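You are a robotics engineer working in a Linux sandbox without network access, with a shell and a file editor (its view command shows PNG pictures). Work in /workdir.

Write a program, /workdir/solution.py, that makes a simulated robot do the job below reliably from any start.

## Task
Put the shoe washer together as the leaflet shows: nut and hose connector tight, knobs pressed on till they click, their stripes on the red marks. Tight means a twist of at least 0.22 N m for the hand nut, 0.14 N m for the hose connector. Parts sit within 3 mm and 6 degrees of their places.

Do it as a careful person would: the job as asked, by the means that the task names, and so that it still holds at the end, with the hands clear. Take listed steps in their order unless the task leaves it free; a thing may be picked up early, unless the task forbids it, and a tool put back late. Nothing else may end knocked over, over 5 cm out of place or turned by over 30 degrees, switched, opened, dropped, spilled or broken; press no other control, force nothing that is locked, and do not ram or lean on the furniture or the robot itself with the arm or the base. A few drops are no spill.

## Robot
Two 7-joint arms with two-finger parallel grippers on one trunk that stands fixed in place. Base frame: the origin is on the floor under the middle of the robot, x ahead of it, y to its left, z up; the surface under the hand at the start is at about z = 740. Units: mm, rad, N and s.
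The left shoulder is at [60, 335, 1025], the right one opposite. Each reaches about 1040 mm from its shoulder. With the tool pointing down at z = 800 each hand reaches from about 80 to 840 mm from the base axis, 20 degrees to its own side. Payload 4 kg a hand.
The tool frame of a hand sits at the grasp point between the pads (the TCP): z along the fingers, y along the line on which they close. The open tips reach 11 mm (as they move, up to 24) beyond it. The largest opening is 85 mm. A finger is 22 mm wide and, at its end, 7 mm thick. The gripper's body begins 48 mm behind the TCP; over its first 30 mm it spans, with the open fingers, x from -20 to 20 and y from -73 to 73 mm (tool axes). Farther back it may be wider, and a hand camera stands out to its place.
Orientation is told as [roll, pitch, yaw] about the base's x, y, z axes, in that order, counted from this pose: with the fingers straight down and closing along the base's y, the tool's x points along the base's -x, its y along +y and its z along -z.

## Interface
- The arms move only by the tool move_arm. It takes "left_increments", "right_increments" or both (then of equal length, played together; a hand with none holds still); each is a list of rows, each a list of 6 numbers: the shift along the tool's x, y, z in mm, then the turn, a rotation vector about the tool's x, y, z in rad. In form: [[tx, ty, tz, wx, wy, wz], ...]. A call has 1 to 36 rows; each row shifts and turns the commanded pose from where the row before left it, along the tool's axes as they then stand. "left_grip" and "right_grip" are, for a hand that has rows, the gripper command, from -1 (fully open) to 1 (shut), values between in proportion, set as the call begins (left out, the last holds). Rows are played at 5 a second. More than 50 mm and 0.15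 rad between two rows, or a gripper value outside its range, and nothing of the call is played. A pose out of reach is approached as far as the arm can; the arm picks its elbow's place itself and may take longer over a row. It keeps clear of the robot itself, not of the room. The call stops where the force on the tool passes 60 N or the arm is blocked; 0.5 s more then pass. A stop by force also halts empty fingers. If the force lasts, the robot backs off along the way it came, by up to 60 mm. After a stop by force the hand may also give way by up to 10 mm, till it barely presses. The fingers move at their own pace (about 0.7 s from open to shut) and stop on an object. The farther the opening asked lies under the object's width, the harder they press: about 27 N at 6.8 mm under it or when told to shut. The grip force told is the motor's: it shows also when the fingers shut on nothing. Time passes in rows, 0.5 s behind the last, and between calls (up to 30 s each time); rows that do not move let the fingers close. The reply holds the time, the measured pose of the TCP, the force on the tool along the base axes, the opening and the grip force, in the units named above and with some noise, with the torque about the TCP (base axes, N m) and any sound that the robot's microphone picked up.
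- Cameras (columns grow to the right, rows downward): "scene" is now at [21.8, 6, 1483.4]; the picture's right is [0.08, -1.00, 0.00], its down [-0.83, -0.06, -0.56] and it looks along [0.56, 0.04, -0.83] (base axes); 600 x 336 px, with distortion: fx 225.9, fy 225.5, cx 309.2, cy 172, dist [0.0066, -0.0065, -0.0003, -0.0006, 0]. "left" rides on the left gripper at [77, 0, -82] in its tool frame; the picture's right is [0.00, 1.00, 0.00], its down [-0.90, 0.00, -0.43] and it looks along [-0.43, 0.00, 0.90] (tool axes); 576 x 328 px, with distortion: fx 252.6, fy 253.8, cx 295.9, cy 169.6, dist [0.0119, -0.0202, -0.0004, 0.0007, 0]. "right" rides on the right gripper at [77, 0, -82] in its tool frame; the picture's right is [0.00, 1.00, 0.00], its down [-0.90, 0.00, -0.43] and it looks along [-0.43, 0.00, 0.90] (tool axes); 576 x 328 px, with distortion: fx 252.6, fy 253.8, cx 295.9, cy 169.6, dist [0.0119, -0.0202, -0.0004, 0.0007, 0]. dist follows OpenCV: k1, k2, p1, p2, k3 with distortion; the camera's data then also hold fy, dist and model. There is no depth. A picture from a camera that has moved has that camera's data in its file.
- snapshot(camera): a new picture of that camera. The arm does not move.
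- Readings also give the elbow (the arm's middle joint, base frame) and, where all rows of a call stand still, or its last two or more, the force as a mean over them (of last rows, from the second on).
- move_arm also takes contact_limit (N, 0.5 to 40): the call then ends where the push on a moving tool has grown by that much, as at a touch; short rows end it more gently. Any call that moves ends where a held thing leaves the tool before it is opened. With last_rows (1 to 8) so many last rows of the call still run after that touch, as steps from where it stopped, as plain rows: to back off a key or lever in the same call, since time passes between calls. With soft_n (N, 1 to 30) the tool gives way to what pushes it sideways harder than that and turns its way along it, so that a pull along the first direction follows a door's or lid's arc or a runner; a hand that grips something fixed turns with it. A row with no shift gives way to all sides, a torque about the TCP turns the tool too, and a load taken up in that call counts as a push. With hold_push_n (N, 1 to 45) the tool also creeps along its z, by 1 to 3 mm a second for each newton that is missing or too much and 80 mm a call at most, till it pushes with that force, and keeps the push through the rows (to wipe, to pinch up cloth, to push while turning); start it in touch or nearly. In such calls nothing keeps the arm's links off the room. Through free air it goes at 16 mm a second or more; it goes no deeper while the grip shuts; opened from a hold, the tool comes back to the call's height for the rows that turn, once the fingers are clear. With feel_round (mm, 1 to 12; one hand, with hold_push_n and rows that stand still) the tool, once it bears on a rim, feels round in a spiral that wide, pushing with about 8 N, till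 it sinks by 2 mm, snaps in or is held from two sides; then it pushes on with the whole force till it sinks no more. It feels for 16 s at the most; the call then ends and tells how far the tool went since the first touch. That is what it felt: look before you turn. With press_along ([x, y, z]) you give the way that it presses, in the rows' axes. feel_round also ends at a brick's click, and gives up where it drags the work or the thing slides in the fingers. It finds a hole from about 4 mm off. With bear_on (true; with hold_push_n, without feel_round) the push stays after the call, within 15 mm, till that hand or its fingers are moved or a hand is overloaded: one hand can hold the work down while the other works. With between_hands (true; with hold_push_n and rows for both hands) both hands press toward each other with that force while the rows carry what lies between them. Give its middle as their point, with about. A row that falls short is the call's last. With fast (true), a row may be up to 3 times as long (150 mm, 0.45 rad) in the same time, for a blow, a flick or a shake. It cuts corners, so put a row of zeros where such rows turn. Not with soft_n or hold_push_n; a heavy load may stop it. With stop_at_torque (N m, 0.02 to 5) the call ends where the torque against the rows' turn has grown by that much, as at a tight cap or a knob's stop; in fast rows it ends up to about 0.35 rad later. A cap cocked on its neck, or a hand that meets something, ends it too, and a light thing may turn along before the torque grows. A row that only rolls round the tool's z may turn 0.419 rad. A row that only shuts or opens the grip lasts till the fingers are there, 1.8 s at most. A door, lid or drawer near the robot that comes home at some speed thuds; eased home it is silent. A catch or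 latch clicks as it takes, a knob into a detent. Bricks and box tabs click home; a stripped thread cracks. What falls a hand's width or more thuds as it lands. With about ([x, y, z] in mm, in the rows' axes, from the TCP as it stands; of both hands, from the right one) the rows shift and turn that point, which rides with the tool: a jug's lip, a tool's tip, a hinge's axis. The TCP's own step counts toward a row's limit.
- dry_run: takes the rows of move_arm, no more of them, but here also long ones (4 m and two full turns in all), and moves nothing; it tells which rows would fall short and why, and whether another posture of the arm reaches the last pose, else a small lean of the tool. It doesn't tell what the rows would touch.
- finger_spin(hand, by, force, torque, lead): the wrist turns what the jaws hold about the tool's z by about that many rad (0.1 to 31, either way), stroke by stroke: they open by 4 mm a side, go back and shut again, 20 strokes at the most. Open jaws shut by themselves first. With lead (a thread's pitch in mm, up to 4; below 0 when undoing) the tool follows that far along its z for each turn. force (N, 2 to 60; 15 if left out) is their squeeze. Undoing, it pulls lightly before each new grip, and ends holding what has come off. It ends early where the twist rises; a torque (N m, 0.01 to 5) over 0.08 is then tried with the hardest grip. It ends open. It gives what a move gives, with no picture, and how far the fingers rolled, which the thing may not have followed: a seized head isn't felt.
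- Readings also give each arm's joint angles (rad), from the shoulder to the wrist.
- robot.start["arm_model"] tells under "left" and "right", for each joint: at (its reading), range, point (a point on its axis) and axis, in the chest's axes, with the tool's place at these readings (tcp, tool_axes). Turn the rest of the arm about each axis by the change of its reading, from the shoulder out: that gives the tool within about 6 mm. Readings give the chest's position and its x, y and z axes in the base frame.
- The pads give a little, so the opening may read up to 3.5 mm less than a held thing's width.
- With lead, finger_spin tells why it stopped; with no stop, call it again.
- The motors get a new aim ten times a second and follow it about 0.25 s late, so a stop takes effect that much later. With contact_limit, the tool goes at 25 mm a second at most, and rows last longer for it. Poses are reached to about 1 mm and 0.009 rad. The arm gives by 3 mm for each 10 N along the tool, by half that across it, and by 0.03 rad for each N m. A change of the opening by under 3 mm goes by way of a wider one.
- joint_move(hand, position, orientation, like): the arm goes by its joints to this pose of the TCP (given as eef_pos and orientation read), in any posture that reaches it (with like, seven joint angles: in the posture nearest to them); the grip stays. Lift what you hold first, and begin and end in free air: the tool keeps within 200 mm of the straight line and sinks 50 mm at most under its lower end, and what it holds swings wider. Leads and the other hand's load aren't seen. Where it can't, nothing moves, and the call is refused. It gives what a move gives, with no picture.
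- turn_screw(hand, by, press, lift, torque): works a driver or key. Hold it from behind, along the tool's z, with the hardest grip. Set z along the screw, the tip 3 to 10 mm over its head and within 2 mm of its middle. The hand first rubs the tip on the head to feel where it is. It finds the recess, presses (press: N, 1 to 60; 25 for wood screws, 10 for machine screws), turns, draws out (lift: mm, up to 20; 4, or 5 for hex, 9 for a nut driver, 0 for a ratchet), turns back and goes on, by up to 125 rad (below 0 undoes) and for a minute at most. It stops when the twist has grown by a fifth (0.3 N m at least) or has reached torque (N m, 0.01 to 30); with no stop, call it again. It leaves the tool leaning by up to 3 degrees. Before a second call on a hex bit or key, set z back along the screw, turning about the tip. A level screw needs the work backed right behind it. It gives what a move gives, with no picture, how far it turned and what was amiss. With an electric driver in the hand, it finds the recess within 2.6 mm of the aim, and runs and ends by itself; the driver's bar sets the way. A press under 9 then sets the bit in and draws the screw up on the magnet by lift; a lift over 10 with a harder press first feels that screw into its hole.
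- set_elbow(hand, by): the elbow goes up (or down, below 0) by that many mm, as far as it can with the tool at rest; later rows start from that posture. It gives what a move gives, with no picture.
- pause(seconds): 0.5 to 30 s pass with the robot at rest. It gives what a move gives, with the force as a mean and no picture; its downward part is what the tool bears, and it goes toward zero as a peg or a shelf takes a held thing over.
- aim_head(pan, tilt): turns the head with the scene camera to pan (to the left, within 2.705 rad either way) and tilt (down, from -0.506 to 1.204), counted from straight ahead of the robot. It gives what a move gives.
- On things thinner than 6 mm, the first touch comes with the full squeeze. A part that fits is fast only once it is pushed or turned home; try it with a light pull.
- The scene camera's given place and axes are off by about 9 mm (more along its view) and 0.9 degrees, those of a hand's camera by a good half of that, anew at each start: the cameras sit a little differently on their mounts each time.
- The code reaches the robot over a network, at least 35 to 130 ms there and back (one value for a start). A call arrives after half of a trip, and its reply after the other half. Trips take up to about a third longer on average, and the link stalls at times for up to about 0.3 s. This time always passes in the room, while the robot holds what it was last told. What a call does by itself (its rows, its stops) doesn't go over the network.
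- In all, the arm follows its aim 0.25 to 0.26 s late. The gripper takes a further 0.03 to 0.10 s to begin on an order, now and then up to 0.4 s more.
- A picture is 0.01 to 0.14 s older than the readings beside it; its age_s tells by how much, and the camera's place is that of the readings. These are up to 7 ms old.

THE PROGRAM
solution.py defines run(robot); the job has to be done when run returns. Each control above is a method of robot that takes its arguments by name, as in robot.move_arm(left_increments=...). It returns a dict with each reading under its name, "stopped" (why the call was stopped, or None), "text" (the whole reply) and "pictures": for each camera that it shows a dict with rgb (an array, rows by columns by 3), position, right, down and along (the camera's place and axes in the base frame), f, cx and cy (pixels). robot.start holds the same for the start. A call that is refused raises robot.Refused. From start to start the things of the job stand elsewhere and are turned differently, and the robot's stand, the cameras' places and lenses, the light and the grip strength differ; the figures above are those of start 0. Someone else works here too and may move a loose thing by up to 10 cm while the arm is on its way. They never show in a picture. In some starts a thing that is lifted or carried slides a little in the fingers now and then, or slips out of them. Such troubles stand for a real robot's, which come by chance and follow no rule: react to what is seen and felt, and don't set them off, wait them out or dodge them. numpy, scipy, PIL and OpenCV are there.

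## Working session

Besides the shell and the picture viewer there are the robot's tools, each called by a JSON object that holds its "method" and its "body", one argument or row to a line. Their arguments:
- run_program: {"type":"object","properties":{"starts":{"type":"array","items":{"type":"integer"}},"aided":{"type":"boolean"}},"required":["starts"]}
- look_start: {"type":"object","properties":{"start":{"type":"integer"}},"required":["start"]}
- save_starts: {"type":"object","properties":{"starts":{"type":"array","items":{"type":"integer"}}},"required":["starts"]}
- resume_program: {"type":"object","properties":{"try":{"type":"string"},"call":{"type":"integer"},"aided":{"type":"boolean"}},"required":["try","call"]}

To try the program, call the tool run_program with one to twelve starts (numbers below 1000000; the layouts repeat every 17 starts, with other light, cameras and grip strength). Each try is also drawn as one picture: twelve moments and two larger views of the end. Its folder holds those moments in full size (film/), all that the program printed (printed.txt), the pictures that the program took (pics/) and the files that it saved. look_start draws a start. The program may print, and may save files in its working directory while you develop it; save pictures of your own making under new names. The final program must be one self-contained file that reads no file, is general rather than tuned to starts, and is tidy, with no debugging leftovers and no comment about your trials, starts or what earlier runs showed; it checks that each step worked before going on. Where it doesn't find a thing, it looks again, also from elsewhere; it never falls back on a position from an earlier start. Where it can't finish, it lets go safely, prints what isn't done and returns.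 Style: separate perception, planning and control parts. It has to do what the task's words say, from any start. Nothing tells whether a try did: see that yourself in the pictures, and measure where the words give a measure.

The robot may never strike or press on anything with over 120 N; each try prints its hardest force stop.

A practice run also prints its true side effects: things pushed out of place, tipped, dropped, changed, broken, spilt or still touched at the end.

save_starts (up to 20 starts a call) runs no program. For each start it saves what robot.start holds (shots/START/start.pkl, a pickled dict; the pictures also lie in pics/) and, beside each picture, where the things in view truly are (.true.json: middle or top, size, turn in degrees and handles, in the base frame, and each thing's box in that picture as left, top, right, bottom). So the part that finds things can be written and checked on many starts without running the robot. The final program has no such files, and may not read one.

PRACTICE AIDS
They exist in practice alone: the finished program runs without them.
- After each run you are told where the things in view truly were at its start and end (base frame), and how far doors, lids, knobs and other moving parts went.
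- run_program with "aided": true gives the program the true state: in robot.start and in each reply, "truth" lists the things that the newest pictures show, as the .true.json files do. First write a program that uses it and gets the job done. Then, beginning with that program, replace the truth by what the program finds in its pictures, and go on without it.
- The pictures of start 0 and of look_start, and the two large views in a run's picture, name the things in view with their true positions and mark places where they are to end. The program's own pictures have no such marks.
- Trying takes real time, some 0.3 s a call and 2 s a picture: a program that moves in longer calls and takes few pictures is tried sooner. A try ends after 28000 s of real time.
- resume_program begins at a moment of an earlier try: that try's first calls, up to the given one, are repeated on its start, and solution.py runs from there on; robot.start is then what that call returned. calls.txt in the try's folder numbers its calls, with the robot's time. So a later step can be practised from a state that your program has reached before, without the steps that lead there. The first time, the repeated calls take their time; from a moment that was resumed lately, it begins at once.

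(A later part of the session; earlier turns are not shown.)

```bash
cd /workdir; cat src/40_finding.py
```

```text
# ======================================================================================
# Perception: finding things
# ======================================================================================

CHANCE = np.random.default_rng(0)
# Colours that a surface of another colour may be taken for.
BLUISH = ("casing", "pale", "steel")
LOOKS_LIKE = {**{colour: (*SHADES,) for colour in (*SHADES, "mesh", "wall")}, **{colour: (*SHADES, "blue") for colour in BLUISH},
              "wood": ("orange", "brass", "pink", "grey", "bristle"), "orange": ("brass", "wood", "pink"),
              "yellow": ("brass",), "red": ("pink",), "blue": ("black", "bristle"), "print": TELLING, "finger": TELLING}


class Sight:
    """A view together with the known things in it, which hide some of it and account for some."""

    def __init__(self, view, bodies=()):
        self.view, self.rays = view, view.rays(view.grid)
        self.depth = np.full(view.grid.shape[:2], 1e5, np.float32)
        self.known, self._gains = {}, {}
        for body in (*view.screens, *bodies):
            self.add(body)

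    def add(self, body):
        depth, index, _ = (part.reshape(*self.depth.shape, -1) for part in body.cast(self.view.eye, self.rays))
        index = np.where(depth < self.depth[..., None], index, -1)[..., 0]
        self.depth, self._gains = np.minimum(self.depth, depth[..., 0], dtype=np.float32), {}
        colours = np.array([solid.colour for solid in body.solids] + [""])[index]
        for colour in set(colours[index >= 0]):
            covered = ndimage.binary_dilation(index >= 0 if isinstance(body, Part) else colours == colour)
            if colour in BLUISH:
                covered &= self.view.evidence("deep blue")[1::3, 1::3] < 0.5
            for alike in (colour, *LOOKS_LIKE.get(colour, ())):
                self.known[alike] = self.accounted(alike) | covered

    def at(self, table, pixels):
        """Entries of a table over the view's grid at pixels."""
        cells = np.clip(pixels // 3, 0, np.array(table.shape[::-1]) - 1).astype(int)
        return table[cells[..., 1], cells[..., 0]]

    def accounted(self, colour):
        """The cells of the grid in which known things would account for a colour."""
        return self.known.get(colour, np.zeros(self.depth.shape, bool))

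    def gain(self, colour):
        """Down to -1 where the picture lacks a colour; up to 1 where it has it and nothing known accounts for that."""
        if colour not in self._gains:
            gain = 2 * self.view.evidence(colour) - 1
            accounted = cv2.resize(self.accounted(colour).astype(np.uint8), gain.shape[::-1], interpolation=cv2.INTER_NEAREST)
            self._gains[colour] = np.where(accounted, np.minimum(gain, 0), gain)
        return self._gains[colour]

    def votes(self, colour, points):
        """The gain at each point of a table of points; 0 where it can't be seen."""
        local = apply(inverse(self.view.pose), points).astype(np.float32)
        pixels = self.view.pixels(local)
        gains = cv2.remap(self.gain(colour), pixels[..., 0], pixels[..., 1], cv2.INTER_LINEAR)
        return gains * (self.at(self.depth, pixels) > norm(local) - 8)

    def patches(self, kind):
        """Rays to the patches of about a part's size and colour that nothing known accounts for."""
        shape = self.depth.shape[::-1]
        gain = cv2.resize(np.maximum(self.gain(kind.colour), 0), shape, interpolation=cv2.INTER_AREA)
        width = 0.6 * kind.patch * self.view.focus[0] / 3 / (self.view.eye[2] - TABLE_HEIGHT)
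        contrast = cv2.GaussianBlur(gain, (0, 0), width) - cv2.GaussianBlur(gain, (0, 0), 2.5 * width)
        peaks = (contrast == ndimage.maximum_filter(contrast, int(3 * width) | 3)) & (contrast > 0.1)
        return self.rays[peaks.ravel()], self.depth[peaks]

    def compare(self, part, new):
        """A part's outline against the patch of its colour: overlap, share in sight and area gained.

        For a `new` part, what known things account for doesn't count.
        """
        view, colour = self.view, part.kind.colour
        distance = norm(part.middle - view.eye)
        corners, margin = view.project(part.corners()), 7 * view.focus[0] / distance
        low, high = corners.min(0) - margin, corners.max(0) + margin
        if np.any(high < 0) or np.any(low > view.size) or np.any(high - low > 1500):
            return 0.0, 0.0, 0.0
        stride = max(1.0, np.sqrt(np.prod(high - low) / 4000))
        pixels = np.stack(np.meshgrid(*(np.arange(*ends, stride) for ends in zip(low, high))), -1)
        depth, index, normals = (table.reshape(*pixels.shape[:2], -1) for table in part.cast(view.eye, view.rays(pixels)))
        depth, index = depth[..., 0], index[..., 0]
        own = np.array([solid.colour == colour for solid in part.solids] + [False])[index] * 1.0
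        if colour == "white":
            own *= ramp(normals[..., 2], -0.1, 0.6)     # white sides are as dim as the table
        halo = (ndimage.distance_transform_edt(index < 0) * stride < margin) & (index < 0)
        free = view.holds(pixels) & (self.at(self.depth, pixels) > np.minimum(depth, distance) - 8)
        shown = free & ~(self.at(self.accounted(colour), pixels) & (halo | new))
        found = sample(view.evidence(colour), pixels).clip(0, 1)
        joint = np.sum(own * shown) + np.sum(halo * found * np.where(shown, 1, 0.3 * free))
        gain = np.sum(own * free * sample(self.gain(colour), pixels))
        for number, solid in enumerate(part.solids):
            if solid.colour != colour and solid.colour in TELLING:
                gain += np.sum(sample(self.gain(solid.colour), pixels)[free & (index == number)])
        return np.sum(own * shown * found) / max(joint, 1), np.sum(own * shown) / max(own.sum(), 1), gain * stride ** 2


@dataclass
class Match:
    overlap: float      # of a part's outline and the patch of its colour, from 0 to 1
    views: float        # how many full views of it the sights add up to
    gain: float         # rises with each pixel that the pose accounts for, to compare poses by


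def match(part, sights, place=None, new=True):
    overlaps, shares, gains = np.array([sight.compare(part, new) for sight in sights] + [(0, 0, 0)]).T
    scales = [norm(sight.view.eye - (part.middle if place is None else place)) / sight.view.focus[0] for sight in sights]
    return Match(overlaps @ shares ** 2 / max(shares @ shares, 1e-6), shares.sum(), gains[:-1] @ np.square(scales))


@lru_cache
class Skin:
    """Points all over a shape, by which many poses of it are weighed against pictures at once."""

    def __init__(self, solids, count=330):
        body, corners = Body(solids, np.eye(4)), corners_of(solids)
        self.middle, size = (corners.min(0) + corners.max(0)) / 2, np.ptp(corners, axis=0)
        steps = np.arange(120) + 0.5
        height = 1 - steps / 60
        self.outlooks = np.c_[np.sqrt(1 - height ** 2)[:, None] * np.c_[np.cos(2.4 * steps), np.sin(2.4 * steps)], height]
        eyes = self.middle + self.outlooks * max(600, 1.5 * norm(size))
        found = []
        for eye in eyes[::3]:
            rays = unit(self.middle + size * CHANCE.uniform(-0.5, 0.5, (250, 3)) - eye)
            depth, index, normals = body.cast(eye, rays)
            found.append(np.c_[eye + rays * np.where(index < 0, 0, depth)[:, None], normals, index][index >= 0])
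        found = CHANCE.permutation(np.vstack(found))
        found = found[np.isin([solids[int(index)].colour for index in found[:, 6]], TELLING)]
        for spacing in norm(size) * 0.02 * 1.1 ** np.arange(30):
            cells = np.c_[found[:, :3] // spacing, np.round(found[:, 3:6] * 0.71)]
            chosen = found[np.unique(cells, axis=0, return_index=True)[1]]
            if len(chosen) <= count:
                break
        self.points, self.normals = chosen[:, :3], chosen[:, 3:6]
        self.colours = np.array([solids[int(index)].colour for index in chosen[:, 6]])
        self.shown = np.array([body.cast(eye, unit(self.points - eye))[0] > norm(self.points - eye) - 1 for eye in eyes])
        self.worth = np.where(self.colours == self.colours[np.argmin(chosen[:, 6])], 4, 2) / len(chosen)

    def scores(self, poses, sights, place):
        """Each pose's silhouette, summed over the sights' gains; `place` is where the poses are about."""
        points = self.points @ poses[:, :3, :3].transpose(0, 2, 1) + poses[:, None, :3, 3]
        total = np.zeros(len(poses))
        for sight in sights:
            eyes = np.einsum("nji,nj->ni", poses[:, :3, :3], sight.view.eye - poses[:, :3, 3])
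            offsets = eyes - self.middle
            facing = np.maximum(eyes @ self.normals.T - dot(self.points, self.normals), 0)
            shown = self.shown[np.argmax(offsets @ self.outlooks.T, axis=1)] * facing * self.worth
            for colour in set(self.colours):
                own = self.colours == colour
                total += (dot(sight.votes(colour, points[:, own]), shown[:, own])
                          * norm(place - sight.view.eye) ** 2 / norm(offsets) ** 3)
        return total


def jostled(poses, spreads, middle):
    """Poses shifted and turned at random, in their own axes and about a point of theirs."""
    steps = CHANCE.normal(size=(len(poses), 6)) * spreads
    moves = np.tile(np.eye(4), (len(poses), 1, 1))
    moves[:, :3, :3] = Rotation.from_rotvec(steps[:, 3:]).as_matrix()
    moves[:, :3, 3] = steps[:, :3] + middle - moves[:, :3, :3] @ middle
    return poses @ moves


def climb(rate, poses, spreads, middle, chains=16, rounds=9):
    """Improves the best rated poses by trial, dropping the laggards; gives three, the best first."""
    ratings = rate(poses)
    for number in range(rounds):
        best = np.argsort(-ratings)[:max(3, int(chains * 0.72 ** number))]
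        poses, ratings, brood = poses[best], ratings[best], max(5, 60 // len(best))
        young = jostled(poses.repeat(brood, 0), np.multiply(spreads, 0.75 ** number), middle)
        poses = np.concatenate([poses[:, None], young.reshape(len(best), brood, 4, 4)], 1)
        ratings = np.c_[ratings, rate(young).reshape(len(best), brood)]
        poses, ratings = poses[np.arange(len(best)), ratings.argmax(1)], ratings.max(1)
    return poses[np.argsort(-ratings)], np.sort(ratings)[::-1]


def scattered(pose, xs, ys, headings):
    return np.array([pose @ shift(x, y) @ turn(z=angle) for x, y, angle in itertools.product(xs, ys, headings)])


def locate(solids, sights, poses, spread, attitude=np.eye(4)):
    """The level pose, at or near one of `poses`, at which a large thing suits the sights best."""
    skin, place = Skin(solids), poses[:, :3, 3].mean(0)
    spreads = (spread, spread, 0, 0, 0, spread / norm(skin.points - skin.middle).max())
    poses, ratings = climb(lambda tried: skin.scores(tried @ attitude, sights, place), poses, spreads, np.zeros(3), 10, 10)
    return poses[0], ratings[0]


def over_table(table, points, beyond=150):
    """Which points are over the table, or a little beyond its ends, where another may adjoin it."""
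    return np.all(abs(apply(inverse(table.pose), points)[..., :2]) < np.add(TABLE[0].half, (0, beyond)), axis=-1)


def seeds(kind, sights, table):
    """Points over the table at which the sights agree on a patch of a part's colour, the likeliest first."""
    rises = np.r_[min(kind.height, 30) / 2, np.arange(20, 200, 6)]
    lines = []
    for sight in sights:
        rays, depths = sight.patches(kind)
        rays, depths = rays[rays[:, 2] < -0.3], depths[rays[:, 2] < -0.3]
        depths = np.minimum(depths, (TABLE_HEIGHT - sight.view.eye[2]) / rays[:, 2])
        lines += list(sight.view.eye + rays[:, None] * (depths[:, None] + rises / rays[:, 2:])[..., None])
    if not lines:
        return []
    lines = np.array(lines)
    around = [np.zeros(3)] + [apply(turn(z=angle), (0.7 * kind.patch, 0, 0)) for angle in np.arange(6) * np.pi / 3]
    votes = sum(sight.votes(kind.colour, lines + offset) + 0.5 * abs(sight.votes(kind.colour, lines + offset))
                for sight in sights for offset in around) / len(around)
    votes = np.where(over_table(table, lines), votes - rises / 400, -1)
    points, votes = lines[np.arange(len(lines)), votes.argmax(1)], votes.max(1)
    return [points[number] for number in np.argsort(-votes) if votes[number] > 0.15]


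def rough_poses(kind, seed, sights, ground):
    """Likely poses of a part at a seed: upright on the ground, and lying or leaning."""
    skin, corners = Skin(kind.solids), corners_of(kind.solids)
    eye = min((sight.view.eye for sight in sights), key=lambda place: norm(place - seed))

    def heights(poses):
        return (poses[:, 2, :3] @ corners.T).min(1) + poses[:, 2, 3] - ground

    def guesses(leans):
        angles = np.c_[CHANCE.uniform(0, 2 * np.pi, len(leans)), leans, CHANCE.uniform(0, 2 * np.pi, len(leans))]
        poses = np.tile(np.eye(4), (len(leans), 1, 1))
        poses[:, :3, :3] = Rotation.from_euler("ZYZ", angles).as_matrix()
        poses[:, 2, 3] -= heights(poses)
        offsets = poses[:, :3, 2] * CHANCE.uniform(0, kind.height, (len(leans), 1))
        along = (poses[:, 2, 3] + offsets[:, 2] - seed[2]) / (eye[2] - seed[2]) * CHANCE.integers(0, 2, len(leans))
        poses[:, :2, 3] = (seed + along[:, None] * (eye - seed) - offsets + CHANCE.normal(0, 4, offsets.shape))[:, :2]
        return poses

    def rate(poses):
        above = heights(poses)
        return skin.scores(poses, sights, seed) * (1 - 0.004 * above.clip(0, 25) + 0.03 * above.clip(-25, 0))

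    if not kind.is_long:
        return [climb(rate, guesses(np.zeros(60)), (4, 4, 0, 0, 0, 0.4), skin.middle, 4, 7)[0][0],
                climb(rate, guesses(np.full(100, np.pi / 2)), (4, 4, 4, 0.2, 0.2, 0.4), skin.middle, 8, 7)[0][0]]
    found = []
    for leans, spreads in ((np.zeros(100), (3, 3, 5, 0, 0, 0.4)),
                           (CHANCE.choice([0.3, 0.6, 0.9, 1.2, 1.4] + [np.pi / 2] * 4, 500), (4, 4, 12, 0.1, 0.1, 0.4))):
        found.append((*(best[0] for best in climb(rate, guesses(leans), spreads, skin.middle, 12, 7)), spreads))
    poses = []
    for pose, rating, spreads in found:
        if rating >= max(other[1] - 0.15 * abs(other[1]) for other in found):
            # The outline tells little of the roll round the long axis, or of which end is which.
            for end, side in itertools.product((0, np.pi) if lean(pose) > 0.9 else (0,), (0, np.pi)):
                variants = [pose @ shift(*skin.middle) @ turn(y=end) @ turn(z=side + roll) @ shift(*-skin.middle)
                            for roll in np.arange(-2, 3) * np.pi / 5]
                poses.append(climb(rate, np.array(variants), np.multiply(spreads, (0.7,) * 5 + (0.4,)), skin.middle, 5)[0][0])
    return poses


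def aligned(part, views, others):
    """An upright part turned so that its hole, ribs, corners or stripe lie on the views' crispest edges."""
    def crispness(pose):
        groups = [group for group in (Edges(view, Part(part.kind, pose), others, 1.5) for view in views) if group.count]
        for group in groups:
            group.measure(1.0)
        return sum(group.weight.sum() - 0.3 * group.count for group in groups)

    angles = np.arange(0, 2 * np.pi / part.kind.symmetry - 0.01, 0.087 if part.kind is DISC else 0.175)
    return Part(part.kind, max((part.pose @ turn(z=angle) for angle in angles), key=crispness))


def refine(part, views, others=(), reaches=(5, 3, 2, 1.5)):
    """Fits a part's edges; one that stands upright stays so, and on the table if it is there."""
    if lean(part.pose) > 0.01:
        return fit_edges(views, part, (5, 5, 5, 0.12, 0.12, 0.12), reaches, others, frame(part.middle))
    rise = 0.001 if abs(part.pose[2, 3] - TABLE_HEIGHT) < 0.01 else 4
    return fit_edges(views, part, (4, 4, rise, 1e-5, 1e-5, 0.2), reaches, others)


def measure(part, views, others):
    """Like `refine`, but it sets a part on the table that nearly is, and finds a heading that the outline doesn't tell."""
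    fit = refine(part, views, others)
    if lean(fit.pose) > 0.01:
        return fit
    above = fit.pose[2, 3] - TABLE_HEIGHT
    part = Part(part.kind, raised(fit.pose, -above) if above < 4 else fit.pose)
    if part.kind.symmetry and not part.kind.is_long:
        part = aligned(part, views, others)
    return refine(part, views, others, (2, 1.5, 1.5))


def estimate(kind, seed, sights, bodies, guesses=()):
    """The fit that best accounts for the sights at a seed; upright unless it is clearly not."""
    ground = seed[2] + 5 - first_hit(bodies, seed + 5 * UP, -UP[None])[0]

    def rating(fit):
        gain = match(Part(kind, fit.pose), sights, seed).gain
        return gain + abs(gain) * (0.5 * fit.share + (0.15 if kind.is_long else 0.3) * (lean(fit.pose) < 0.01))

    poses = [*guesses, *rough_poses(kind, seed, sights, ground if ground > TABLE_HEIGHT + 45 else TABLE_HEIGHT)]
    return max((measure(Part(kind, pose), [sight.view for sight in sights[:4]], bodies) for pose in poses), key=rating)


def collides(part, bodies):
    """Whether a part would be deep inside one of the bodies."""
    core = apply(part.pose, Skin(part.solids).points)
    return any(np.mean(body.distance(core) < -2) > 0.3 for body in bodies)


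def find(kind, sights, table, bodies, wanted, blanks):
    """Up to `wanted` parts of a kind; each is added to the sights and to `bodies` as it is found.

    At `blanks` a close look has shown none, so only a sure find counts there.
    """
    found, doubtful, tried = [], [], []

    def accept(part):
        found.append(part)
        bodies.append(part)
        for sight in sights:
            sight.add(part)

    for seed in seeds(kind, sights, table):
        if len(found) == wanted or len(tried) > 3 * wanted + 6:
            break
        if any(norm(seed - other) < 20 for other in tried) or any(part.distance(seed) < 12 for part in found):
            continue
        near = [sight for sight in sights if sight.view.sees(seed[None], bodies)[0]]
        near = sorted(near, key=lambda sight: norm(sight.view.eye - seed))[:7]
        if not any(sight.votes(kind.colour, seed[None, None])[0, 0] for sight in near):
            continue
        tried.append(seed)
        fit = estimate(kind, seed, near, bodies)
        part = Part(kind, fit.pose)
        if collides(part, bodies) or not over_table(table, part.middle):
            continue
        agreement = match(part, near)
        part.m, part.share = agreement, fit.share  #DEBUG
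        if agreement.overlap > 0.6 and fit.share > 0.6 and agreement.views > min(1.2, 0.6 * len(sights)):
            accept(part)
        elif all(norm(part.middle - blank) > 30 for blank in blanks):
            likeness = agreement.overlap * fit.share
            if likeness > (0.25 if over_table(table, part.middle, 0) else 0.4) and agreement.views > 0.3:
                doubtful.append((likeness * min(agreement.views, 1.5), part))
    for _, part in sorted(doubtful, key=lambda pair: -pair[0]):
        agreement = match(part, sights)
        if len(found) < wanted and agreement.overlap > 0.4 and agreement.views > 0.3:
            accept(part)
    return found


def fit_held(view, part, tool, bodies, margin):
    """Fits a part between the fingers.  It may have slid or tipped, but only a fit that is better by `margin` counts."""
    closing = tool[:3, 1]
    up = unit(UP - closing * closing[2])
    pivot = frame(tool[:3, 3], np.c_[np.cross(closing, up), closing, up])
    spin = 0.03 if part.kind is KNOB else 0.002     # the pads set a part's heading; only the knob's stripe tells more

    def slid(pose, across):
        return fit_edges([view], Part(part.kind, pose), (across, 0.3, 3, 0.01, 0.06, spin), (6, 3, 2, 1.5), pivot=pivot)

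    def best(fits):
        return max(fits, key=lambda fit: fit.share)

    kept = fit_edges([view], part, (0.2, 0.3, 0.3, 0.002, 0.004, spin), (2, 1.5), pivot=pivot)
    moved = best(slid(part.pose, across) for across in (0.05, 3))
    if max(kept.share, moved.share) < 0.7:
        steps = itertools.product(np.arange(-9, 10, 3), np.arange(-12, 4, 3), np.arange(-0.45, 0.46, 0.05))
        poses = np.array([pivot @ shift(x, 0, z) @ turn(y=tip) @ inverse(pivot) @ part.pose for x, z, tip in steps])
        ratings = Skin(part.solids).scores(poses, [Sight(view, bodies)], part.middle)
        moved = best([moved, *(slid(pose, 3) for pose in poses[np.argsort(-ratings)[:12:2]])])
    if moved.share > max(kept.share + margin, 0.5 + margin):
        return moved.pose
    return kept.pose if part.kind is KNOB else part.pose


LEVEL = (1, 1, 0.002, 1e-5, 1e-5, 0.006)    # spreads, for each mm, of a thing that stands on the table


def facing(views, washer):
    """The washer's pose or the one turned half round: whichever has the console's white top where the views show it."""
    top = np.array(list(itertools.product(range(165, 220, 10), range(-120, 121, 10), [CONSOLE_TOP])))

    def whiteness(pose):
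        points = apply(pose, top)
        white = np.concatenate([sample(view.evidence("white"), view.project(points)[None])[0][view.sees(points)] for view in views])
        return np.sum(white - 0.6) / (len(white) + len(top))

    return max((washer, washer @ turn(z=np.pi)), key=whiteness)


def locate_washer(views):
    """The washer's rough pose, from views of the whole of it."""
    poses = scattered(shift(z=TABLE_HEIGHT), range(300, 750, 45), range(-270, 271, 45), np.arange(12) * np.pi / 6)
    return facing(views, locate(WASHER_HULL, [Sight(view) for view in views], poses, 18)[0])


def locate_rails(views, near):
    """The washer's rough pose near a known place, from views into its tub."""
    poses = scattered(near, range(-75, 76, 25), range(-75, 76, 25), np.arange(18) * np.pi / 18)
    rails = tuple(solid for solid in WASHER_HULL if solid.colour == "green")
    return facing(views, locate(rails, [Sight(view) for view in views], poses, 12)[0])


def calibrate(views, washer):
    """Learns how a camera sits from its views of the washer, and fits the washer's pose."""
    camera, tries = views[0].camera, []
    for depth in (0, -10, 10, -20, 20):
        camera.mount = shift(z=depth)
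        fit = fit_edges(views, Body(WASHER, washer), np.multiply(LEVEL, 8), (12, 8, 5, 3, 2, 1.5), cameras=[camera], spacing=5)
        tries.append((fit, camera.mount))
        if fit.share > 0.9:
            break
    fit, camera.mount = max(tries, key=lambda done: done[0].share)
    return fit_edges(views, Body(WASHER, fit.pose), np.multiply(LEVEL, 3), (2, 1.5), cameras=[camera])


def find_furniture(sights, washer):
    """The table, and the wall, the leaflet and the racks, which are added to the sights."""
    level = frame(washer[:3, 3])
    table = Body(TABLE, locate(TABLE, sights, scattered(level, range(-100, 251, 50), range(-250, 251, 50), (0,)), 25)[0])
    table.pose = fit_edges([sight.view for sight in sights], table, np.multiply(LEVEL, 10), (12, 6, 3),
                           [Body(WASHER_HULL, washer)], spacing=12).pose
    furniture = []

    def add(*bodies):
        for body in bodies:
            furniture.append(body)
            for sight in sights:
                sight.add(body)

    add(Body(WALL, table.pose))
    poses = scattered(table.pose, range(-50, 200, 40), range(-400, 401, 50), (-0.3, 0, 0.3))
    stand = locate(SHEET, sights, poses, 20, SHEET_ON_STAND)[0]
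    sheet = fit_edges([sight.view for sight in sights], Body(SHEET, stand @ SHEET_ON_STAND), np.multiply(LEVEL, 10),
                      (12, 8, 4, 3), [Body(WASHER_HULL, washer)], frame(stand[:3, 3]), spacing=8).pose
    add(Body(SHEET, sheet), Body(STAND, sheet @ inverse(SHEET_ON_STAND)))
    for side in (1, -1):
        poses = scattered(table.pose, range(-200, 201, 50), side * np.arange(0, 590, 25), (-0.3, 0, 0.3))
        poses = poses[Body(WASHER_HULL, washer).distance(poses[:, :3, 3]) > 50]
        rack = Body(RACK, locate(RACK_ON_TABLE, sights, poses, 12)[0])
        add(Body(RACK, fit_edges([sight.view for sight in sights], rack, np.multiply(LEVEL, 10), (14, 10, 6, 3),
                                 [Body(WASHER_HULL, washer)], spacing=5).pose))
    return table, furniture
```

```bash
cd /workdir; cat src/45_scene.py; cat dev/g1.py dev/ed.py dev/jl.py dev/f3.py dev/el.py build.py
```

```text
# ======================================================================================
# Perception: what is known of the scene
# ======================================================================================

# The plainest parts are sought first, since each one found accounts for some of the pictures.
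SEARCH_ORDER = (BRUSH, FILTER, *RINGS.values(), DISC, NUT, CUP, CONNECTOR, KNOB, SPACER)


class Scene:
    """The washer, the furniture, the loose parts and those that are in their seats."""

    def __init__(self, washer):
        self.washer, self.steps = washer, leaflet_steps()
        self.table, self.loose = None, []
        self.furniture = [Body(WALL, frame(washer[:3, 3] + (70, 0, 0)))]    # till it has been seen
        self.filled = {}    # for each filled seat, its part's pose in the washer's frame
        self.blanks = {kind: [] for kind in SEARCH_ORDER}   # where a part was believed to be, but wasn't

    def fitted(self, without=None):
        return [Part(seat.kind, self.washer @ pose) for seat, pose in self.filled.items() if seat is not without]

    def fixed(self):
        return [Body(WASHER_HULL, self.washer), *self.furniture, *self.fitted()]

    def bodies(self, *without):
        return [*self.fixed(), *(part for part in self.loose if part not in without)]

    @contextmanager
    def without(self, part):
        """The scene as it will be once a part has been taken away."""
        loose, self.loose = self.loose, [other for other in self.loose if other is not part]
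        yield
        self.loose = loose

    def vacant(self, seats=None):
        return [seat for seat in seats or itertools.chain(*self.steps) if seat not in self.filled]

    def parts(self, kind):
        return [part for part in self.loose if part.kind is kind]

    def missing(self):
        """How many parts of each kind are neither in a seat nor known to lie about."""
        counts = {kind: sum(seat.kind is kind for seat in self.vacant()) - len(self.parts(kind)) for kind in SEARCH_ORDER}
        return {kind: count for kind, count in counts.items() if count > 0}

    def stands_free(self, part):
        """Whether a part stands on the bare table, so that one view tells its whole pose."""
        foot = part.pose[:3, 3]
        return (lean(part.pose) < 0.01 and abs(foot[2] - TABLE_HEIGHT) < 0.5
                and all(body.distance(foot) > 5 for body in self.fixed()))

    def orient(self, views, tub_views):
        """Settles the side that the console is on and fits washer, cameras and furniture."""
        self.washer = facing([*views, *tub_views], self.washer)
        cameras = list({id(view.camera): view.camera for view in tub_views}.values())
        near = [view for view in views if norm((view.eye - self.washer[:3, 3])[:2]) < 330]
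        fit = fit_edges([*tub_views, *near], Body(WASHER, self.washer), np.multiply(LEVEL, 3), (3, 2, 1.5), cameras=cameras)
        note("orient", fit.pose, share=fit.share, mounts=[step_between(np.eye(4), c.mount) * (1, 1, 1, 57, 57, 57) for c in cameras])  #DEBUG
        self.washer = fit.pose
        self.table, self.furniture = find_furniture([Sight(view, self.fixed()[:1]) for view in views], self.washer)

    def forget_gone(self, views, but=None):
        """Forgets the loose parts that fresh views show not to be where they were, and gives them."""
        sights = [Sight(view, self.bodies()) for view in views]
        agreements = [match(part, sights, new=False) for part in self.loose]
        gone = [part for part, agreement in zip(self.loose, agreements)
                if agreement.views > 0.7 and agreement.overlap < 0.3 and part is not but]
        for part, agreement in zip(self.loose, agreements):  #DEBUG
            if agreement.views > 0.7 and agreement.overlap < 0.45: note("weak " + part.kind.name, part.pose, overlap=agreement.overlap, views=agreement.views)  #DEBUG
        self.loose = [part for part in self.loose if part not in gone]
        return gone

    def seek_missing(self, views):
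        bodies = self.bodies()
        sights = [Sight(view, bodies) for view in views]
        for kind, count in self.missing().items():
            before = len(self.loose)  #DEBUG
            self.loose += find(kind, sights, self.table, bodies, count, self.blanks[kind])
            for part in self.loose[before:]: note("found " + kind.name, part.pose, m=getattr(part, "m", None) and (part.m.overlap, part.m.views, part.share))  #DEBUG

    def reassess(self, part, views):
        """Works out a loose part's pose anew from close views; forgets the part if it isn't there."""
        bodies = self.bodies(part)
        sights = [Sight(view, bodies) for view in views]
        place, fit = part.middle, estimate(part.kind, part.middle, sights, bodies, [part.pose])
        agreement = match(Part(part.kind, fit.pose), sights, new=False)
        note("reassess " + part.kind.name, fit.pose, share=fit.share, overlap=agreement.overlap, moved=gap(part.pose, fit.pose))  #DEBUG
        part.pose, part.views = fit.pose, views
        if agreement.overlap < 0.45 or fit.share < 0.35 or collides(part, bodies):
            self.loose.remove(part)
            self.blanks[part.kind].append(place)

    def confirm(self, part, view):
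        """Corrects a loose part's pose, if a fresh view shows it about where it was."""
        bodies = self.bodies(part)
        fit = measure(part, [*part.views, view], bodies)
        seen = Part(part.kind, fit.pose)
        agreement = match(seen, [Sight(view, bodies)], new=False)
        share = fit_edges([view], seen, np.multiply(LEVEL, 0.3), (1.5,), bodies).share
        note("confirm " + part.kind.name, fit.pose, share=share, overlap=agreement.overlap, views=agreement.views, moved=step_between(part.pose, fit.pose) * (1, 1, 1, 57, 57, 57))  #DEBUG
        moved = norm(seen.middle - part.middle)
        # The hand's shadow dulls the colours, so crisp edges make up for a poor overlap.
        if share < 0.55 or moved > 10 or agreement.overlap < (0.2 if part.views and moved < 1.5 else max(0.3, 1 - share)):
            return False
        part.pose = fit.pose
        return True

    def track_washer(self, view, others=()):
        """Follows the washer, which isn't fixed to the table; False if the view doesn't show it as expected."""
        for spread, reaches in ((2, (3, 2, 1.5)), (10, (16, 10, 6, 3, 2, 1.5))):
            fit = fit_edges([view], Body(WASHER, self.washer), np.multiply(LEVEL, spread), reaches, [*self.fitted(), *others])
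            note("washer", None, share=fit.share, moved=step_between(self.washer, fit.pose)[[0, 1, 5]] * (1, 1, 57), doubt=fit.doubt[[0, 1, 5]] * (1, 1, 57))  #DEBUG
            if fit.share > 0.65:
                step = abs(step_between(self.washer, fit.pose))
                if np.any((step > np.multiply(LEVEL, 0.9) + 3 * fit.doubt)[[0, 1, 5]]):
                    self.washer = fit.pose
                return True
        return False

    def seat_error(self, seat, views, likeness=0.15):
        """The step from a filled seat to its part as the views show it; None if the part isn't there."""
        part = Part(seat.kind, self.washer @ self.filled[seat])
        bodies = [Body(WASHER, self.washer), *self.fitted(seat)]
        start = aligned(part, views, bodies) if seat.kind is KNOB else part
        fit = fit_edges(views, start, (1, 1, 2, 1e-5, 1e-5, 0.1), (4, 2, 1.5), bodies)
        agreement = match(Part(seat.kind, fit.pose), [Sight(view, bodies) for view in views], new=False)
        note("seated " + seat.kind.name, None, share=fit.share, overlap=agreement.overlap, views=agreement.views, error=step_between(part.pose, fit.pose)[[0, 1, 2, 5]] * (1, 1, 1, 57))  #DEBUG
        return step_between(part.pose, fit.pose) if agreement.overlap * fit.share > likeness else None
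from ds import *
import sys
for n in map(int,sys.argv[1].split(',')):
    vs,W,table,F,parts=world(n); st=pickle.load(open(f'/workdir/shots/{n}/start.pkl','rb'))
    sc=Scene(W); sc.table,sc.furniture,sc.loose=table,F,parts; arms=[Arm(s,st) for s in SIDES]; P=Planner(sc,arms); row=[]; t=time.time()
    for step in sc.steps:
        while sc.vacant(step):
            seats=sc.vacant(step); k=seats[0].kind
            if not sc.parts(k): row.append(f'{k.name[:5]}:none'); sc.filled[seats[0]]=seats[0].pose; continue
            pl=P.direct_plans(seats) or P.twisting_plans(seats); tag=''
            if not pl and sum('RELAY' in r for r in row[-3:])<3: t0=time.time(); pl=P.relay_plans(seats); tag=f'RELAY{time.time()-t0:.0f}s'
            if not pl: row.append(f'{k.name[:5]}:NOPLAN{sc.parts(k)[0].middle.round()}'); sc.filled[seats[0]]=seats[0].pose; sc.loose.remove(sc.parts(k)[0]); continue
            p=pl[0]; sc.loose.remove(p.part); load=Part(k,inverse(p.tool)@turned(p.part.pose,p.twist))
            pc=P.placings(p.arm,load,p.width,[p.seat],p.tool)
            if not pc: row.append('NOPLACE'); sc.filled[p.seat]=p.seat.pose; continue
            T=W@pc[0].goal@inverse(load.pose)
            r1=next(Room(p.arm,P.obstacles(p.arm)+[p.part],p.opening).routes(p.arm.rest,p.hover),None)
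            r2=next(Room(p.arm,P.obstacles(p.arm),p.width,load).routes(lifted(p.tool,[70])[0],raised(T,p.seat.entry+ABOVE_MOUTH)),None)
            row.append(f"{k.name[:5]}{tag}:{p.arm.side[0]}{p.cost:.1f}/{np.degrees(slant(p.tool)):.0f}>{np.degrees(slant(T)):.0f}"+(f'd{pc[0].drop:.0f}' if pc[0].drop else '')+('TW' if p.twist else '')+('n' if p.opening<p.width+15 else '')+('' if r1 is not None else 'NOR1')+('' if r2 is not None else 'NOR2')+(f'w{p.width:.0f}z{(inverse(p.part.pose)@p.tool)[2,3]:.0f}@{T[:2,3].round()}{"lie" if lean(p.seat.pose)>1 else ""}' if tag else ''))
            if tag: sc.loose.append(Part(k,W@pc[0].goal))
            else: sc.filled[p.seat]=pc[0].goal
    print(n,round(time.time()-t),' '.join(r for r in row if any(c.isupper() for c in r) or float(r.split(':')[1][1:4])>2.3 and r[:4]!='wash'),flush=True)
def sub(p,a,b,cnt=1):
    p='/workdir/src/'+p; s=open(p).read(); assert a in s,(p,a); open(p,'w').write(s.replace(a,b,cnt))
def between(p,a,b,new):
    p='/workdir/src/'+p; s=open(p).read(); i=s.index(a); j=s.index(b,i) if b else len(s); open(p,'w').write(s[:i]+new+s[j:])
from ds import *
def rdir(run,start=None): return glob.glob(f'/workdir/runs/{int(run):03d}_start{"*" if start is None else start}')[0]
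class Log:
    def __init__(s,run,start=None):
        s.d=rdir(run,start); s.log=pickle.load(open(s.d+'/log.pkl','rb'))
        s.fs=[f for f in sorted(glob.glob(s.d+'/pics/*.json'),key=lambda f:int(f.split('/')[-1].split('_')[0])) if '/000_' not in f and 'true' not in f]
        s.fs=s.fs[len(s.fs)-len(s.log):] if len(s.fs)>len(s.log) else s.fs
    def view(s,p,cam=None):
        """p counts from 1, as in the notes"""
        e=s.log[p-1]; f=s.fs[p-1]; pic=json.load(open(f)); pic['rgb']=cv2.imread(f[:-4]+'png')[:,:,::-1].copy()
        v=View(pic,cam or Camera(*e['camera']),e['pose'],[Body(finger_solids(round(e['opening'])),e['pose'])]); v.name=f"{p}{e['side'][0]} {e['tag']}"; v.side=e['side']; v.tool=e['pose']; return v
    def views(s,ps,at=None):
        """with the cameras as they were at picture `at`"""
        cams={}
        for e in s.log[:at or max(ps)]: cams[e['side']]=Camera(*e['camera'])
        return [s.view(p,cams[s.log[p-1]['side']]) for p in ps]
    def scene(s,p):
        e=s.log[p-1]; sc=Scene(e['washer'])
        if e['table'] is not None:
            sc.table=Body(TABLE,e['table']); sc.furniture=[Body(k,q) for k,q in zip((WALL,SHEET,STAND,RACK,RACK),e['furniture'])]
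        sc.loose=[Part(KINDS[k],q) for k,q in e['loose']]
        for k,q in e['fitted']:
            loc=inverse(e['washer'])@q
            seat=min((t for t in sc.vacant() if t.kind is KINDS[k]),key=lambda t:norm((t.pose-loc)[:3,3])); sc.filled[seat]=loc
        return sc
    def load(s,p):
        e=s.log[p-1]; return e['load'] and Part(KINDS[e['load'][0]],e['pose']@e['load'][1])
    def show(s,ps,s_=1,cols=3,gain=1.3,draw=True,box='all'):
        ims=[]
        for p in ps:
            sc=s.scene(p); b=[Body(WASHER,sc.washer),*sc.loose,*sc.fitted(),*([s.load(p)] if s.load(p) else [])] if draw else []
            ims.append(overlay(s.view(p),b,box,s_,gain))
        grid(ims,cols)
from jl import *
import sys
ds=sorted(glob.glob('/workdir/runs/01[468]_start*'))[int(sys.argv[1])::2]
for d in ds:
    try: L=Log(int(d.split('/')[-1][:3]),int(d.split('start')[1]))
    except Exception: continue
    first=next((i for i,e in enumerate(L.log) if e['table'] is not None),None)
    if first is None: continue
    vs=L.views(range(1,first+1),at=first+1); vs=[v for v in vs if v.eye[2]>0]; W=L.log[first]['washer']
    own=[v for i,v in enumerate(vs) if norm((v.eye-W[:3,3])[:2])>0 and i not in (0,1,2,12,13,14)]
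    sights=[Sight(v,[Body(WASHER_HULL,W)]) for v in own]
    table,F=find_furniture(sights,W); T=inverse(table.pose); n=int(d.split('start')[1])
    sh=[fit_edges(own,b,np.multiply(LEVEL,.1),(2,),[Body(WASHER_HULL,W)],spacing=5).share for b in F[3:]]
    print(d[-12:],n%17,first,*[f"| {np.round((T@b.pose)[:2,3])} {np.degrees(heading(T@b.pose)):.0f}" for b in F[2:]],np.round(sh,2),flush=True)
from jl import *
st=pickle.load(open('/workdir/shots/0/start.pkl','rb')); arms={s:Arm(s,st) for s in SIDES}
def elbow(side,q):
    m=st['arm_model'][side]; p=np.array(m['point'][3],float)
    for j in (2,1,0):
        R=turn(*np.array(m['axis'][j])*(q[j]-m['at'][j]))[:3,:3]; p=np.array(m['point'][j])+R@(p-np.array(m['point'][j]))
    return p+st['chest position']
if __name__=='__main__':
    print(elbow('left',st['left_joint angles']),st['left_elbow'], st['arm_model']['left']['range'], arms['left'].upper, arms['left'].fore, arms['left'].hand)
    rows=[]
    for d in sorted(glob.glob('/workdir/runs/01[68]_start*')):
        try: log=pickle.load(open(d+'/log.pkl','rb'))
        except Exception: continue
        for p,e in enumerate(log,1):
            a=arms[e['side']]; w,m,_=a.joints(e['pose'][:3,3],e['pose'][:3,2]); r=elbow(e['side'],e['joints'])
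            rows.append((m[2]-r[2],r[2],norm(m-r),d[-12:],p,e['tag'],e['side'],e['joints'],e['pose'][:3,3],np.degrees(slant(e['pose'])),r))
    sag=np.array([r[0] for r in rows]); print(len(rows),np.percentile(sag,[50,75,90,95,99,100]))
    print('z',np.percentile([r[1] for r in rows],[0,1,5,10,25,50]))
    for r in sorted(rows,key=lambda r:r[1])[:45]: print(f'sag {r[0]:.0f} z {r[1]:.0f} off {r[2]:.0f}',*r[3:8],np.round(r[8]),f'{r[9]:.0f}',np.round(r[10]))
import glob,sys,os
os.chdir('/workdir')
parts=[open(f).read().strip('\n') for f in sorted(glob.glob('src/*.py'))]
code='\n\n\n'.join(parts)+'\n'
debug=open('dev/debug.py').read()
open('dev/sol.py','w').write(code+'\n\n'+debug)
extra=''.join('\n\n'+open(f).read() for f in sys.argv[1:] if f[0]!='-')
if '-f' in sys.argv: open('solution.py','w').write(''.join(l.replace(' as refusal:  #NAME',':') for l in code.splitlines(True) if not l.rstrip().endswith('#DEBUG')))
elif '-n' not in sys.argv: open('solution.py','w').write(code+'\n\n'+debug+extra)
```

```bash
cd /workdir; ls runs | tail -12; grep -v -E "washer  share|dry run|stroke|tighten|again  |lower|laid" runs/018_start113/printed.txt | sed -E 's/ r[0-9]+ c[0-9]+//; s/doubt=\[[^]]*\]//' | cut -c1-220 | grep -n -E "STOP|Trying|plan |SKIP" | sed -n 1,70p; head -5 runs/018_start113/calls.txt; cat dev/debug.py
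```

```text
016_start27
016_start28
016_start29
016_start31
018_start100
018_start101
018_start102
018_start103
018_start104
018_start111
018_start113
018_start115
23:t174 p23 plan wash disc @[499.1, 428.6, 778.2] yaw -87.2 lean 153 side=left cost=1.95 slant=27.00 opening=66.00 seat=[0.00 0.00 64.00] way=slide
28:t215 p26 plan black brush ring @[541.6, -67.1, 780.7] yaw -50.4 lean 180 side=left cost=1.25 slant=0.00 opening=62.00 seat=[0.00 0.00 94.00] way=slide
33:t246 p29 plan spacer @[692.4, 406.1, 766.3] yaw 9.0 lean 180 side=left cost=0.86 slant=0.00 opening=56.70 seat=[0.00 0.00 124.00] way=slide
39:t288 p32 plan orange brush ring @[678.9, -84.7, 783.2] yaw 90.6 lean 153 side=right cost=1.18 slant=27.00 opening=62.00 seat=[0.00 0.00 140.00] way=slide
45:t336 p37 plan spacer @[771.5, 436.8, 768.3] yaw 21.4 lean 166 side=left cost=1.16 slant=14.00 opening=56.70 seat=[0.00 0.00 170.00] way=slide
50:t370 p40 plan yellow brush ring @[422.4, -74.8, 780.7] yaw -8.3 lean 180 side=left cost=0.20 slant=0.00 opening=62.00 seat=[0.00 0.00 186.00] way=slide
55:t399 p43 plan hand nut @[583.4, 659.0, 765.9] yaw -22.1 lean 180 side=left cost=0.29 slant=0.00 opening=64.00 seat=[0.00 0.00 216.00] way=screw
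63:t596 p50 plan wall brush @[619.5, 460.6, 916.8] yaw -31.0 lean 180 side=left cost=0.30 slant=0.00 opening=45.00 seat=[-91.25 91.25 84.00] way=rail
68:t642 p53 plan wall brush @[563.1, -195.2, 918.7] yaw -19.9 lean 166 side=right cost=0.85 slant=14.22 opening=45.00 seat=[-91.25 -91.25 84.00] way=rail
73:t686 p56 plan wall brush @[733.6, -190.4, 919.1] yaw -17.6 lean 153 side=right cost=1.40 slant=27.00 opening=45.00 seat=[-129.05 0.00 84.00] way=rail
78:t734 p59 plan wall brush @[466.9, -161.5, 919.1] yaw -79.9 lean 153 side=left cost=1.56 slant=26.58 opening=45.00 seat=[91.25 -91.25 84.00] way=rail
83:t784 p62 plan wall brush @[441.5, 803.1, 768.3] yaw 103.7 lean 172 side=left cost=1.95 slant=7.74 opening=44.00 seat=[-21.36 -235.25 18.67] way=rest
88:t848 p66 plan wall brush @[576.8, -242.6, 798.1] yaw -81.4 lean 149 side=right cost=2.29 slant=30.87 opening=45.00 seat=[91.25 91.25 84.00] way=rail
93:t907 p69 plan wall brush @[534.0, 688.3, 772.4] yaw 58.3 lean 163 side=left cost=2.44 slant=17.08 opening=54.00 seat=[-127.71 666.53 15.57] way=rest
98:t954 p73 plan wall brush @[456.9, 657.9, 776.9] yaw 91.8 lean 142 side=left cost=3.04 slant=38.15 opening=38.00 seat=[-61.30 -257.19 0.01] way=rest
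100:t957 p74 STOP @[477.1, 666.2, 846.6] yaw 93.8 lean 143 text=time: 957.0 left_eef_pos: [477.1, 666.2, 846.6] left_orientation: [-0.321, 0.576, -1.505] left_ft_force: [-0.5, -0.9, -0.7] left_wrist_torque: [0.0, 0.02, 0.0] 
101:Trying again: stopped in row 4 (left hand): the arm was blocked (forearm on something outside); the commanded pose is now the measured one.
102:t960 p74 plan wall brush @[457.1, 658.0, 775.4] yaw 91.8 lean 141 side=left cost=3.16 slant=38.63 opening=38.00 seat=[-61.30 -257.19 0.01] way=rest
104:t962 p75 STOP @[477.3, 663.4, 839.4] yaw 93.2 lean 143 text=time: 962.5 left_eef_pos: [477.3, 663.4, 839.4] left_orientation: [-0.321, 0.567, -1.515] left_ft_force: [0.7, -0.1, 0.3] left_wrist_torque: [0.01, 0.0, 0.01] l
105:Trying again: stopped in row 4 (left hand): the arm was blocked (forearm on something outside); the commanded pose is now the measured one.
106:t965 p75 plan wall brush @[457.1, 657.9, 775.7] yaw 91.8 lean 142 side=left cost=3.11 slant=38.38 opening=38.00 seat=[-61.30 -257.19 0.01] way=rest
108:t968 p76 STOP @[477.4, 665.6, 838.2] yaw 93.6 lean 143 text=time: 968.1 left_eef_pos: [477.4, 665.6, 838.2] left_orientation: [-0.323, 0.573, -1.508] left_ft_force: [0.3, 0.6, 0.2] left_wrist_torque: [-0.03, -0.02, -0.01
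109:Trying again: stopped in row 5 (left hand): the arm was blocked (forearm on something outside); the commanded pose is now the measured one.
110:t971 p76 plan wall brush @[457.0, 658.1, 775.1] yaw 91.6 lean 142 side=left cost=3.21 slant=38.43 opening=38.00 seat=[-61.30 -257.19 0.01] way=rest
112:t974 p77 STOP @[475.2, 664.7, 835.2] yaw 93.3 lean 143 text=time: 973.6 left_eef_pos: [475.2, 664.7, 835.2] left_orientation: [-0.327, 0.571, -1.513] left_ft_force: [0.5, 0.5, -0.9] left_wrist_torque: [0.0, 0.04, 0.0] le
113:Trying again: stopped in row 4 (left hand): the arm was blocked (forearm on something outside); the commanded pose is now the measured one.
114:t976 p77 plan wall brush @[457.0, 658.1, 776.1] yaw 91.8 lean 142 side=left cost=3.06 slant=38.34 opening=38.00 seat=[-61.30 -257.19 0.01] way=rest
116:t979 p78 STOP @[474.8, 664.7, 831.3] yaw 93.4 lean 143 text=time: 979.1 left_eef_pos: [474.8, 664.7, 831.3] left_orientation: [-0.321, 0.567, -1.512] left_ft_force: [-0.4, 0.8, -0.2] left_wrist_torque: [0.02, -0.01, -0.0
117:Trying again: stopped in row 5 (left hand): the arm was blocked (forearm on something outside); the commanded pose is now the measured one.
118:t982 p78 plan wall brush @[456.9, 658.1, 775.7] yaw 91.6 lean 142 side=left cost=3.12 slant=38.25 opening=38.00 seat=[-61.30 -257.19 0.01] way=rest
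120:t986 p79 STOP @[472.4, 664.8, 830.6] yaw 93.5 lean 142 text=time: 985.5 left_eef_pos: [472.4, 664.8, 830.6] left_orientation: [-0.323, 0.581, -1.51] left_ft_force: [1.4, -0.4, -0.6] left_wrist_torque: [0.0, -0.03, 0.0] l
121:Trying again: stopped in row 4 (left hand): the arm was blocked (forearm on something outside); the commanded pose is now the measured one.
122:t988 p79 plan wall brush @[457.8, 658.2, 777.1] yaw 91.6 lean 141 side=left cost=3.27 slant=38.71 opening=38.00 seat=[-61.30 -257.19 0.01] way=rest
124:t997 p80 STOP @[464.3, 662.8, 804.0] yaw 92.7 lean 142 text=time: 996.9 left_eef_pos: [464.3, 662.8, 804.0] left_orientation: [-0.34, 0.571, -1.524] left_ft_force: [-0.3, 0.6, 0.3] left_wrist_torque: [-0.01, 0.01, 0.0] l
125:Trying again: stopped in row 2 (left hand): the arm was blocked (forearm on something outside); the commanded pose is now the measured one.
126:t1000 p80 plan wall brush @[456.9, 658.2, 775.8] yaw 91.7 lean 142 side=left cost=3.10 slant=38.25 opening=38.00 seat=[-61.30 -257.19 0.01] way=rest
128:t1007 p81 STOP @[462.9, 659.5, 785.8] yaw 93.0 lean 143 text=time: 1007.3 left_eef_pos: [462.9, 659.5, 785.8] left_orientation: [-0.325, 0.574, -1.518] left_ft_force: [-0.4, 0.7, 0.0] left_wrist_torque: [0.0, -0.03, -0.0
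129:Trying again: stopped in row 5 (left hand): the arm was blocked (forearm on something outside); the commanded pose is now the measured one.
130:t1013 p81 plan wall brush @[457.0, 657.9, 775.9] yaw 91.7 lean 141 side=left cost=3.09 slant=38.50 opening=38.00 seat=[-61.30 -257.19 0.01] way=rest
134:t1062 p83 plan wall brush @[495.0, -95.5, 919.2] yaw -90.0 lean 153 side=left cost=1.60 slant=27.00 opening=45.00 seat=[129.05 0.00 84.00] way=rail
139:t1110 p86 plan lint filter @[430.7, -326.9, 919.1] yaw 88.8 lean 153 side=right cost=1.44 slant=27.00 opening=45.00 seat=[-0.00 -134.05 84.00] way=rail
144:t1155 p89 plan lint filter @[755.9, 518.1, 919.4] yaw 3.0 lean 153 side=left cost=1.49 slant=27.00 opening=38.00 seat=[0.00 134.05 84.00] way=rail
149:t1201 p92 plan knob @[744.0, 622.5, 769.0] yaw 69.3 lean 153 side=left cost=1.40 slant=27.00 opening=54.00 seat=[190.00 36.00 235.00] way=click
156:t1246 p96 plan knob @[390.0, -179.3, 768.6] yaw -149.8 lean 166 side=left cost=1.75 slant=14.00 opening=54.00 seat=[190.00 100.00 235.00] way=click
162:t1299 p99 plan soap cup @[883.6, -59.4, 781.0] yaw 52.3 lean 134 side=right cost=2.78 slant=46.00 opening=66.82 seat=[190.00 -33.00 235.00] way=set
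166:Trying again: the fingers missed the soap cup.
167:t1321 p102 plan soap cup @[884.1, -58.9, 781.0] yaw 51.8 lean 134 side=right cost=2.76 slant=46.00 opening=66.82 seat=[190.00 -33.00 235.00] way=set
171:Trying again: the fingers missed the soap cup.
172:t1344 p105 plan soap cup @[884.8, -58.9, 781.0] yaw -128.6 lean 134 side=right cost=2.75 slant=46.00 opening=66.82 seat=[190.00 -33.00 235.00] way=set
176:Trying again: the fingers missed the soap cup.
177:t1378 p108 plan soap cup @[884.3, -58.6, 781.0] yaw -129.5 lean 134 side=right cost=2.68 slant=46.00 opening=66.82 seat=[190.00 -33.00 235.00] way=set
181:Trying again: the fingers missed the soap cup.
182:t1412 p111 plan soap cup @[884.9, -58.8, 781.0] yaw -130.4 lean 134 side=right cost=2.65 slant=46.00 opening=66.82 seat=[190.00 -33.00 235.00] way=set
186:Trying again: the fingers missed the soap cup.
187:t1435 p114 SKIP STEP  
188:t1454 p114 plan hose connector @[354.6, 78.5, 768.8] yaw 62.8 lean 153 side=left cost=2.05 slant=27.00 opening=50.50 seat=[190.00 -100.00 235.00] way=screw
1 4.3 s move_arm
2 4.4 s dry_run
3 10.4 s move_arm
4 14.0 s move_arm
5 14.0 s dry_run
import pickle as _pickle, time as _time
CLOCK=[0.0,0,0,None]; CAP=[3000]; VIEWLOG=[]; SKIPPED=[]; _T0=_time.time()
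def _f(v):
    if isinstance(v,(float,np.floating)): return f'{v:.2f}'
    if isinstance(v,np.ndarray) or isinstance(v,(list,tuple)): return '['+' '.join(_f(x) for x in v)+']'
    return str(v)
def note(tag,pose=None,**kw):
    p='' if pose is None else f'@{np.round(pose[:3,3],1).tolist()} yaw {np.degrees(heading(pose)):.1f} lean {np.degrees(lean(pose)):.0f}'
    print(f't{CLOCK[0]:.0f} r{_time.time()-_T0:.0f} c{CLOCK[1]} p{CLOCK[2]}',tag,p,' '.join(f'{k}={_f(v)}' for k,v in kw.items()),flush=True)
def keep(job,hand,tag):
    s=job.scene; CLOCK[2]+=1
    VIEWLOG.append(dict(tag=tag,side=hand.side,pose=hand.pose,opening=hand.opening,camera=(hand.camera.mount,hand.camera.cast,hand.camera.level),washer=s.washer,
        table=s.table and s.table.pose,furniture=[b.pose for b in s.furniture],loose=[(p.kind.name,p.pose) for p in s.loose],fitted=[(p.kind.name,p.pose) for p in s.fitted()],
        load=hand.load and (hand.load.kind.name,hand.load.pose),call=CLOCK[1],joints=hand.joints))
    _pickle.dump(VIEWLOG,open('log.pkl','wb'))
```

```bash
cd /workdir; ls dev; grep -n "p73\|p74" runs/018_start113/printed.txt | cut -c1-260 | head -12; grep -n -E " 95[0-9]\.[0-9] s" runs/018_start113/calls.txt; cat dev/res*.py 2>/dev/null | head -40
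```

```text
a.pkl
b.pkl
ba.py
c1.py
c2.py
c3.py
c4.py
c5.py
c6.py
c7.py
c8.py
cal.pkl
cal004.npy
cal005r.npy
col.pkl
col.py
d1.py
d2.py
d3.py
debug.py
ds.py
dv.py
e1.py
e2.py
e3.py
e4.py
ed.py
el.py
f1.py
f2.py
f3.py
f4.py
f5.py
fake.py
fur.pkl
g1.py
g2.py
held.pkl
held2.pkl
jl.py
k1.py
log.pkl
m1.py
m2.py
m3.py
m4.py
mounts0.pkl
o1.txt
o2.txt
p1.py
p2.py
p3.py
parts.pkl
pb2.py
probe_base.py
q1.py
q2.py
q3.py
q4.py
q5.py
q6.py
q7.py
q8.py
q9.py
r1.py
s1.py
sb.sh
sheet.py
sol.py
t.py
t1.py
t2.py
t3.py
t4.py
t5.py
test_unwind.py
washer.pkl
zoom.py
177:t940 r1657 c502 p73 reassess wall brush @[418.2, 829.0, 754.7] yaw 14.5 lean 90 share=0.89 overlap=0.95 moved=[1.32 0.01]
178:t954 r1668 c505 p73 plan wall brush @[456.9, 657.9, 776.9] yaw 91.8 lean 142 side=left cost=3.04 slant=38.15 opening=38.00 seat=[-61.30 -257.19 0.01] way=rest
179:t954 r1669 c506 p74 confirm wall brush @[418.1, 829.3, 754.8] yaw 13.0 lean 90 share=0.89 overlap=0.87 views=1.00 moved=[0.06 0.10 -0.25 0.21 -0.46 -0.06]
180:t957 r1673 c509 p74 STOP @[477.1, 666.2, 846.6] yaw 93.8 lean 143 text=time: 957.0 left_eef_pos: [477.1, 666.2, 846.6] left_orientation: [-0.321, 0.576, -1.505] left_ft_force: [-0.5, -0.9, -0.7] left_wrist_torque: [0.0, 0.02, 0.0] left_opening: 38.5 left_g
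182:t960 r1681 c511 p74 plan wall brush @[457.1, 658.0, 775.4] yaw 91.8 lean 141 side=left cost=3.16 slant=38.63 opening=38.00 seat=[-61.30 -257.19 0.01] way=rest
502:502 950.1 s move_arm
503:503 954.3 s move_arm
504:504 954.3 s snapshot
505:505 954.6 s dry_run
506:506 955.8 s move_arm
507:507 957.0 s move_arm
508:508 958.5 s dry_run
509:509 959.7 s move_arm
510:510 959.8 s snapshot
```

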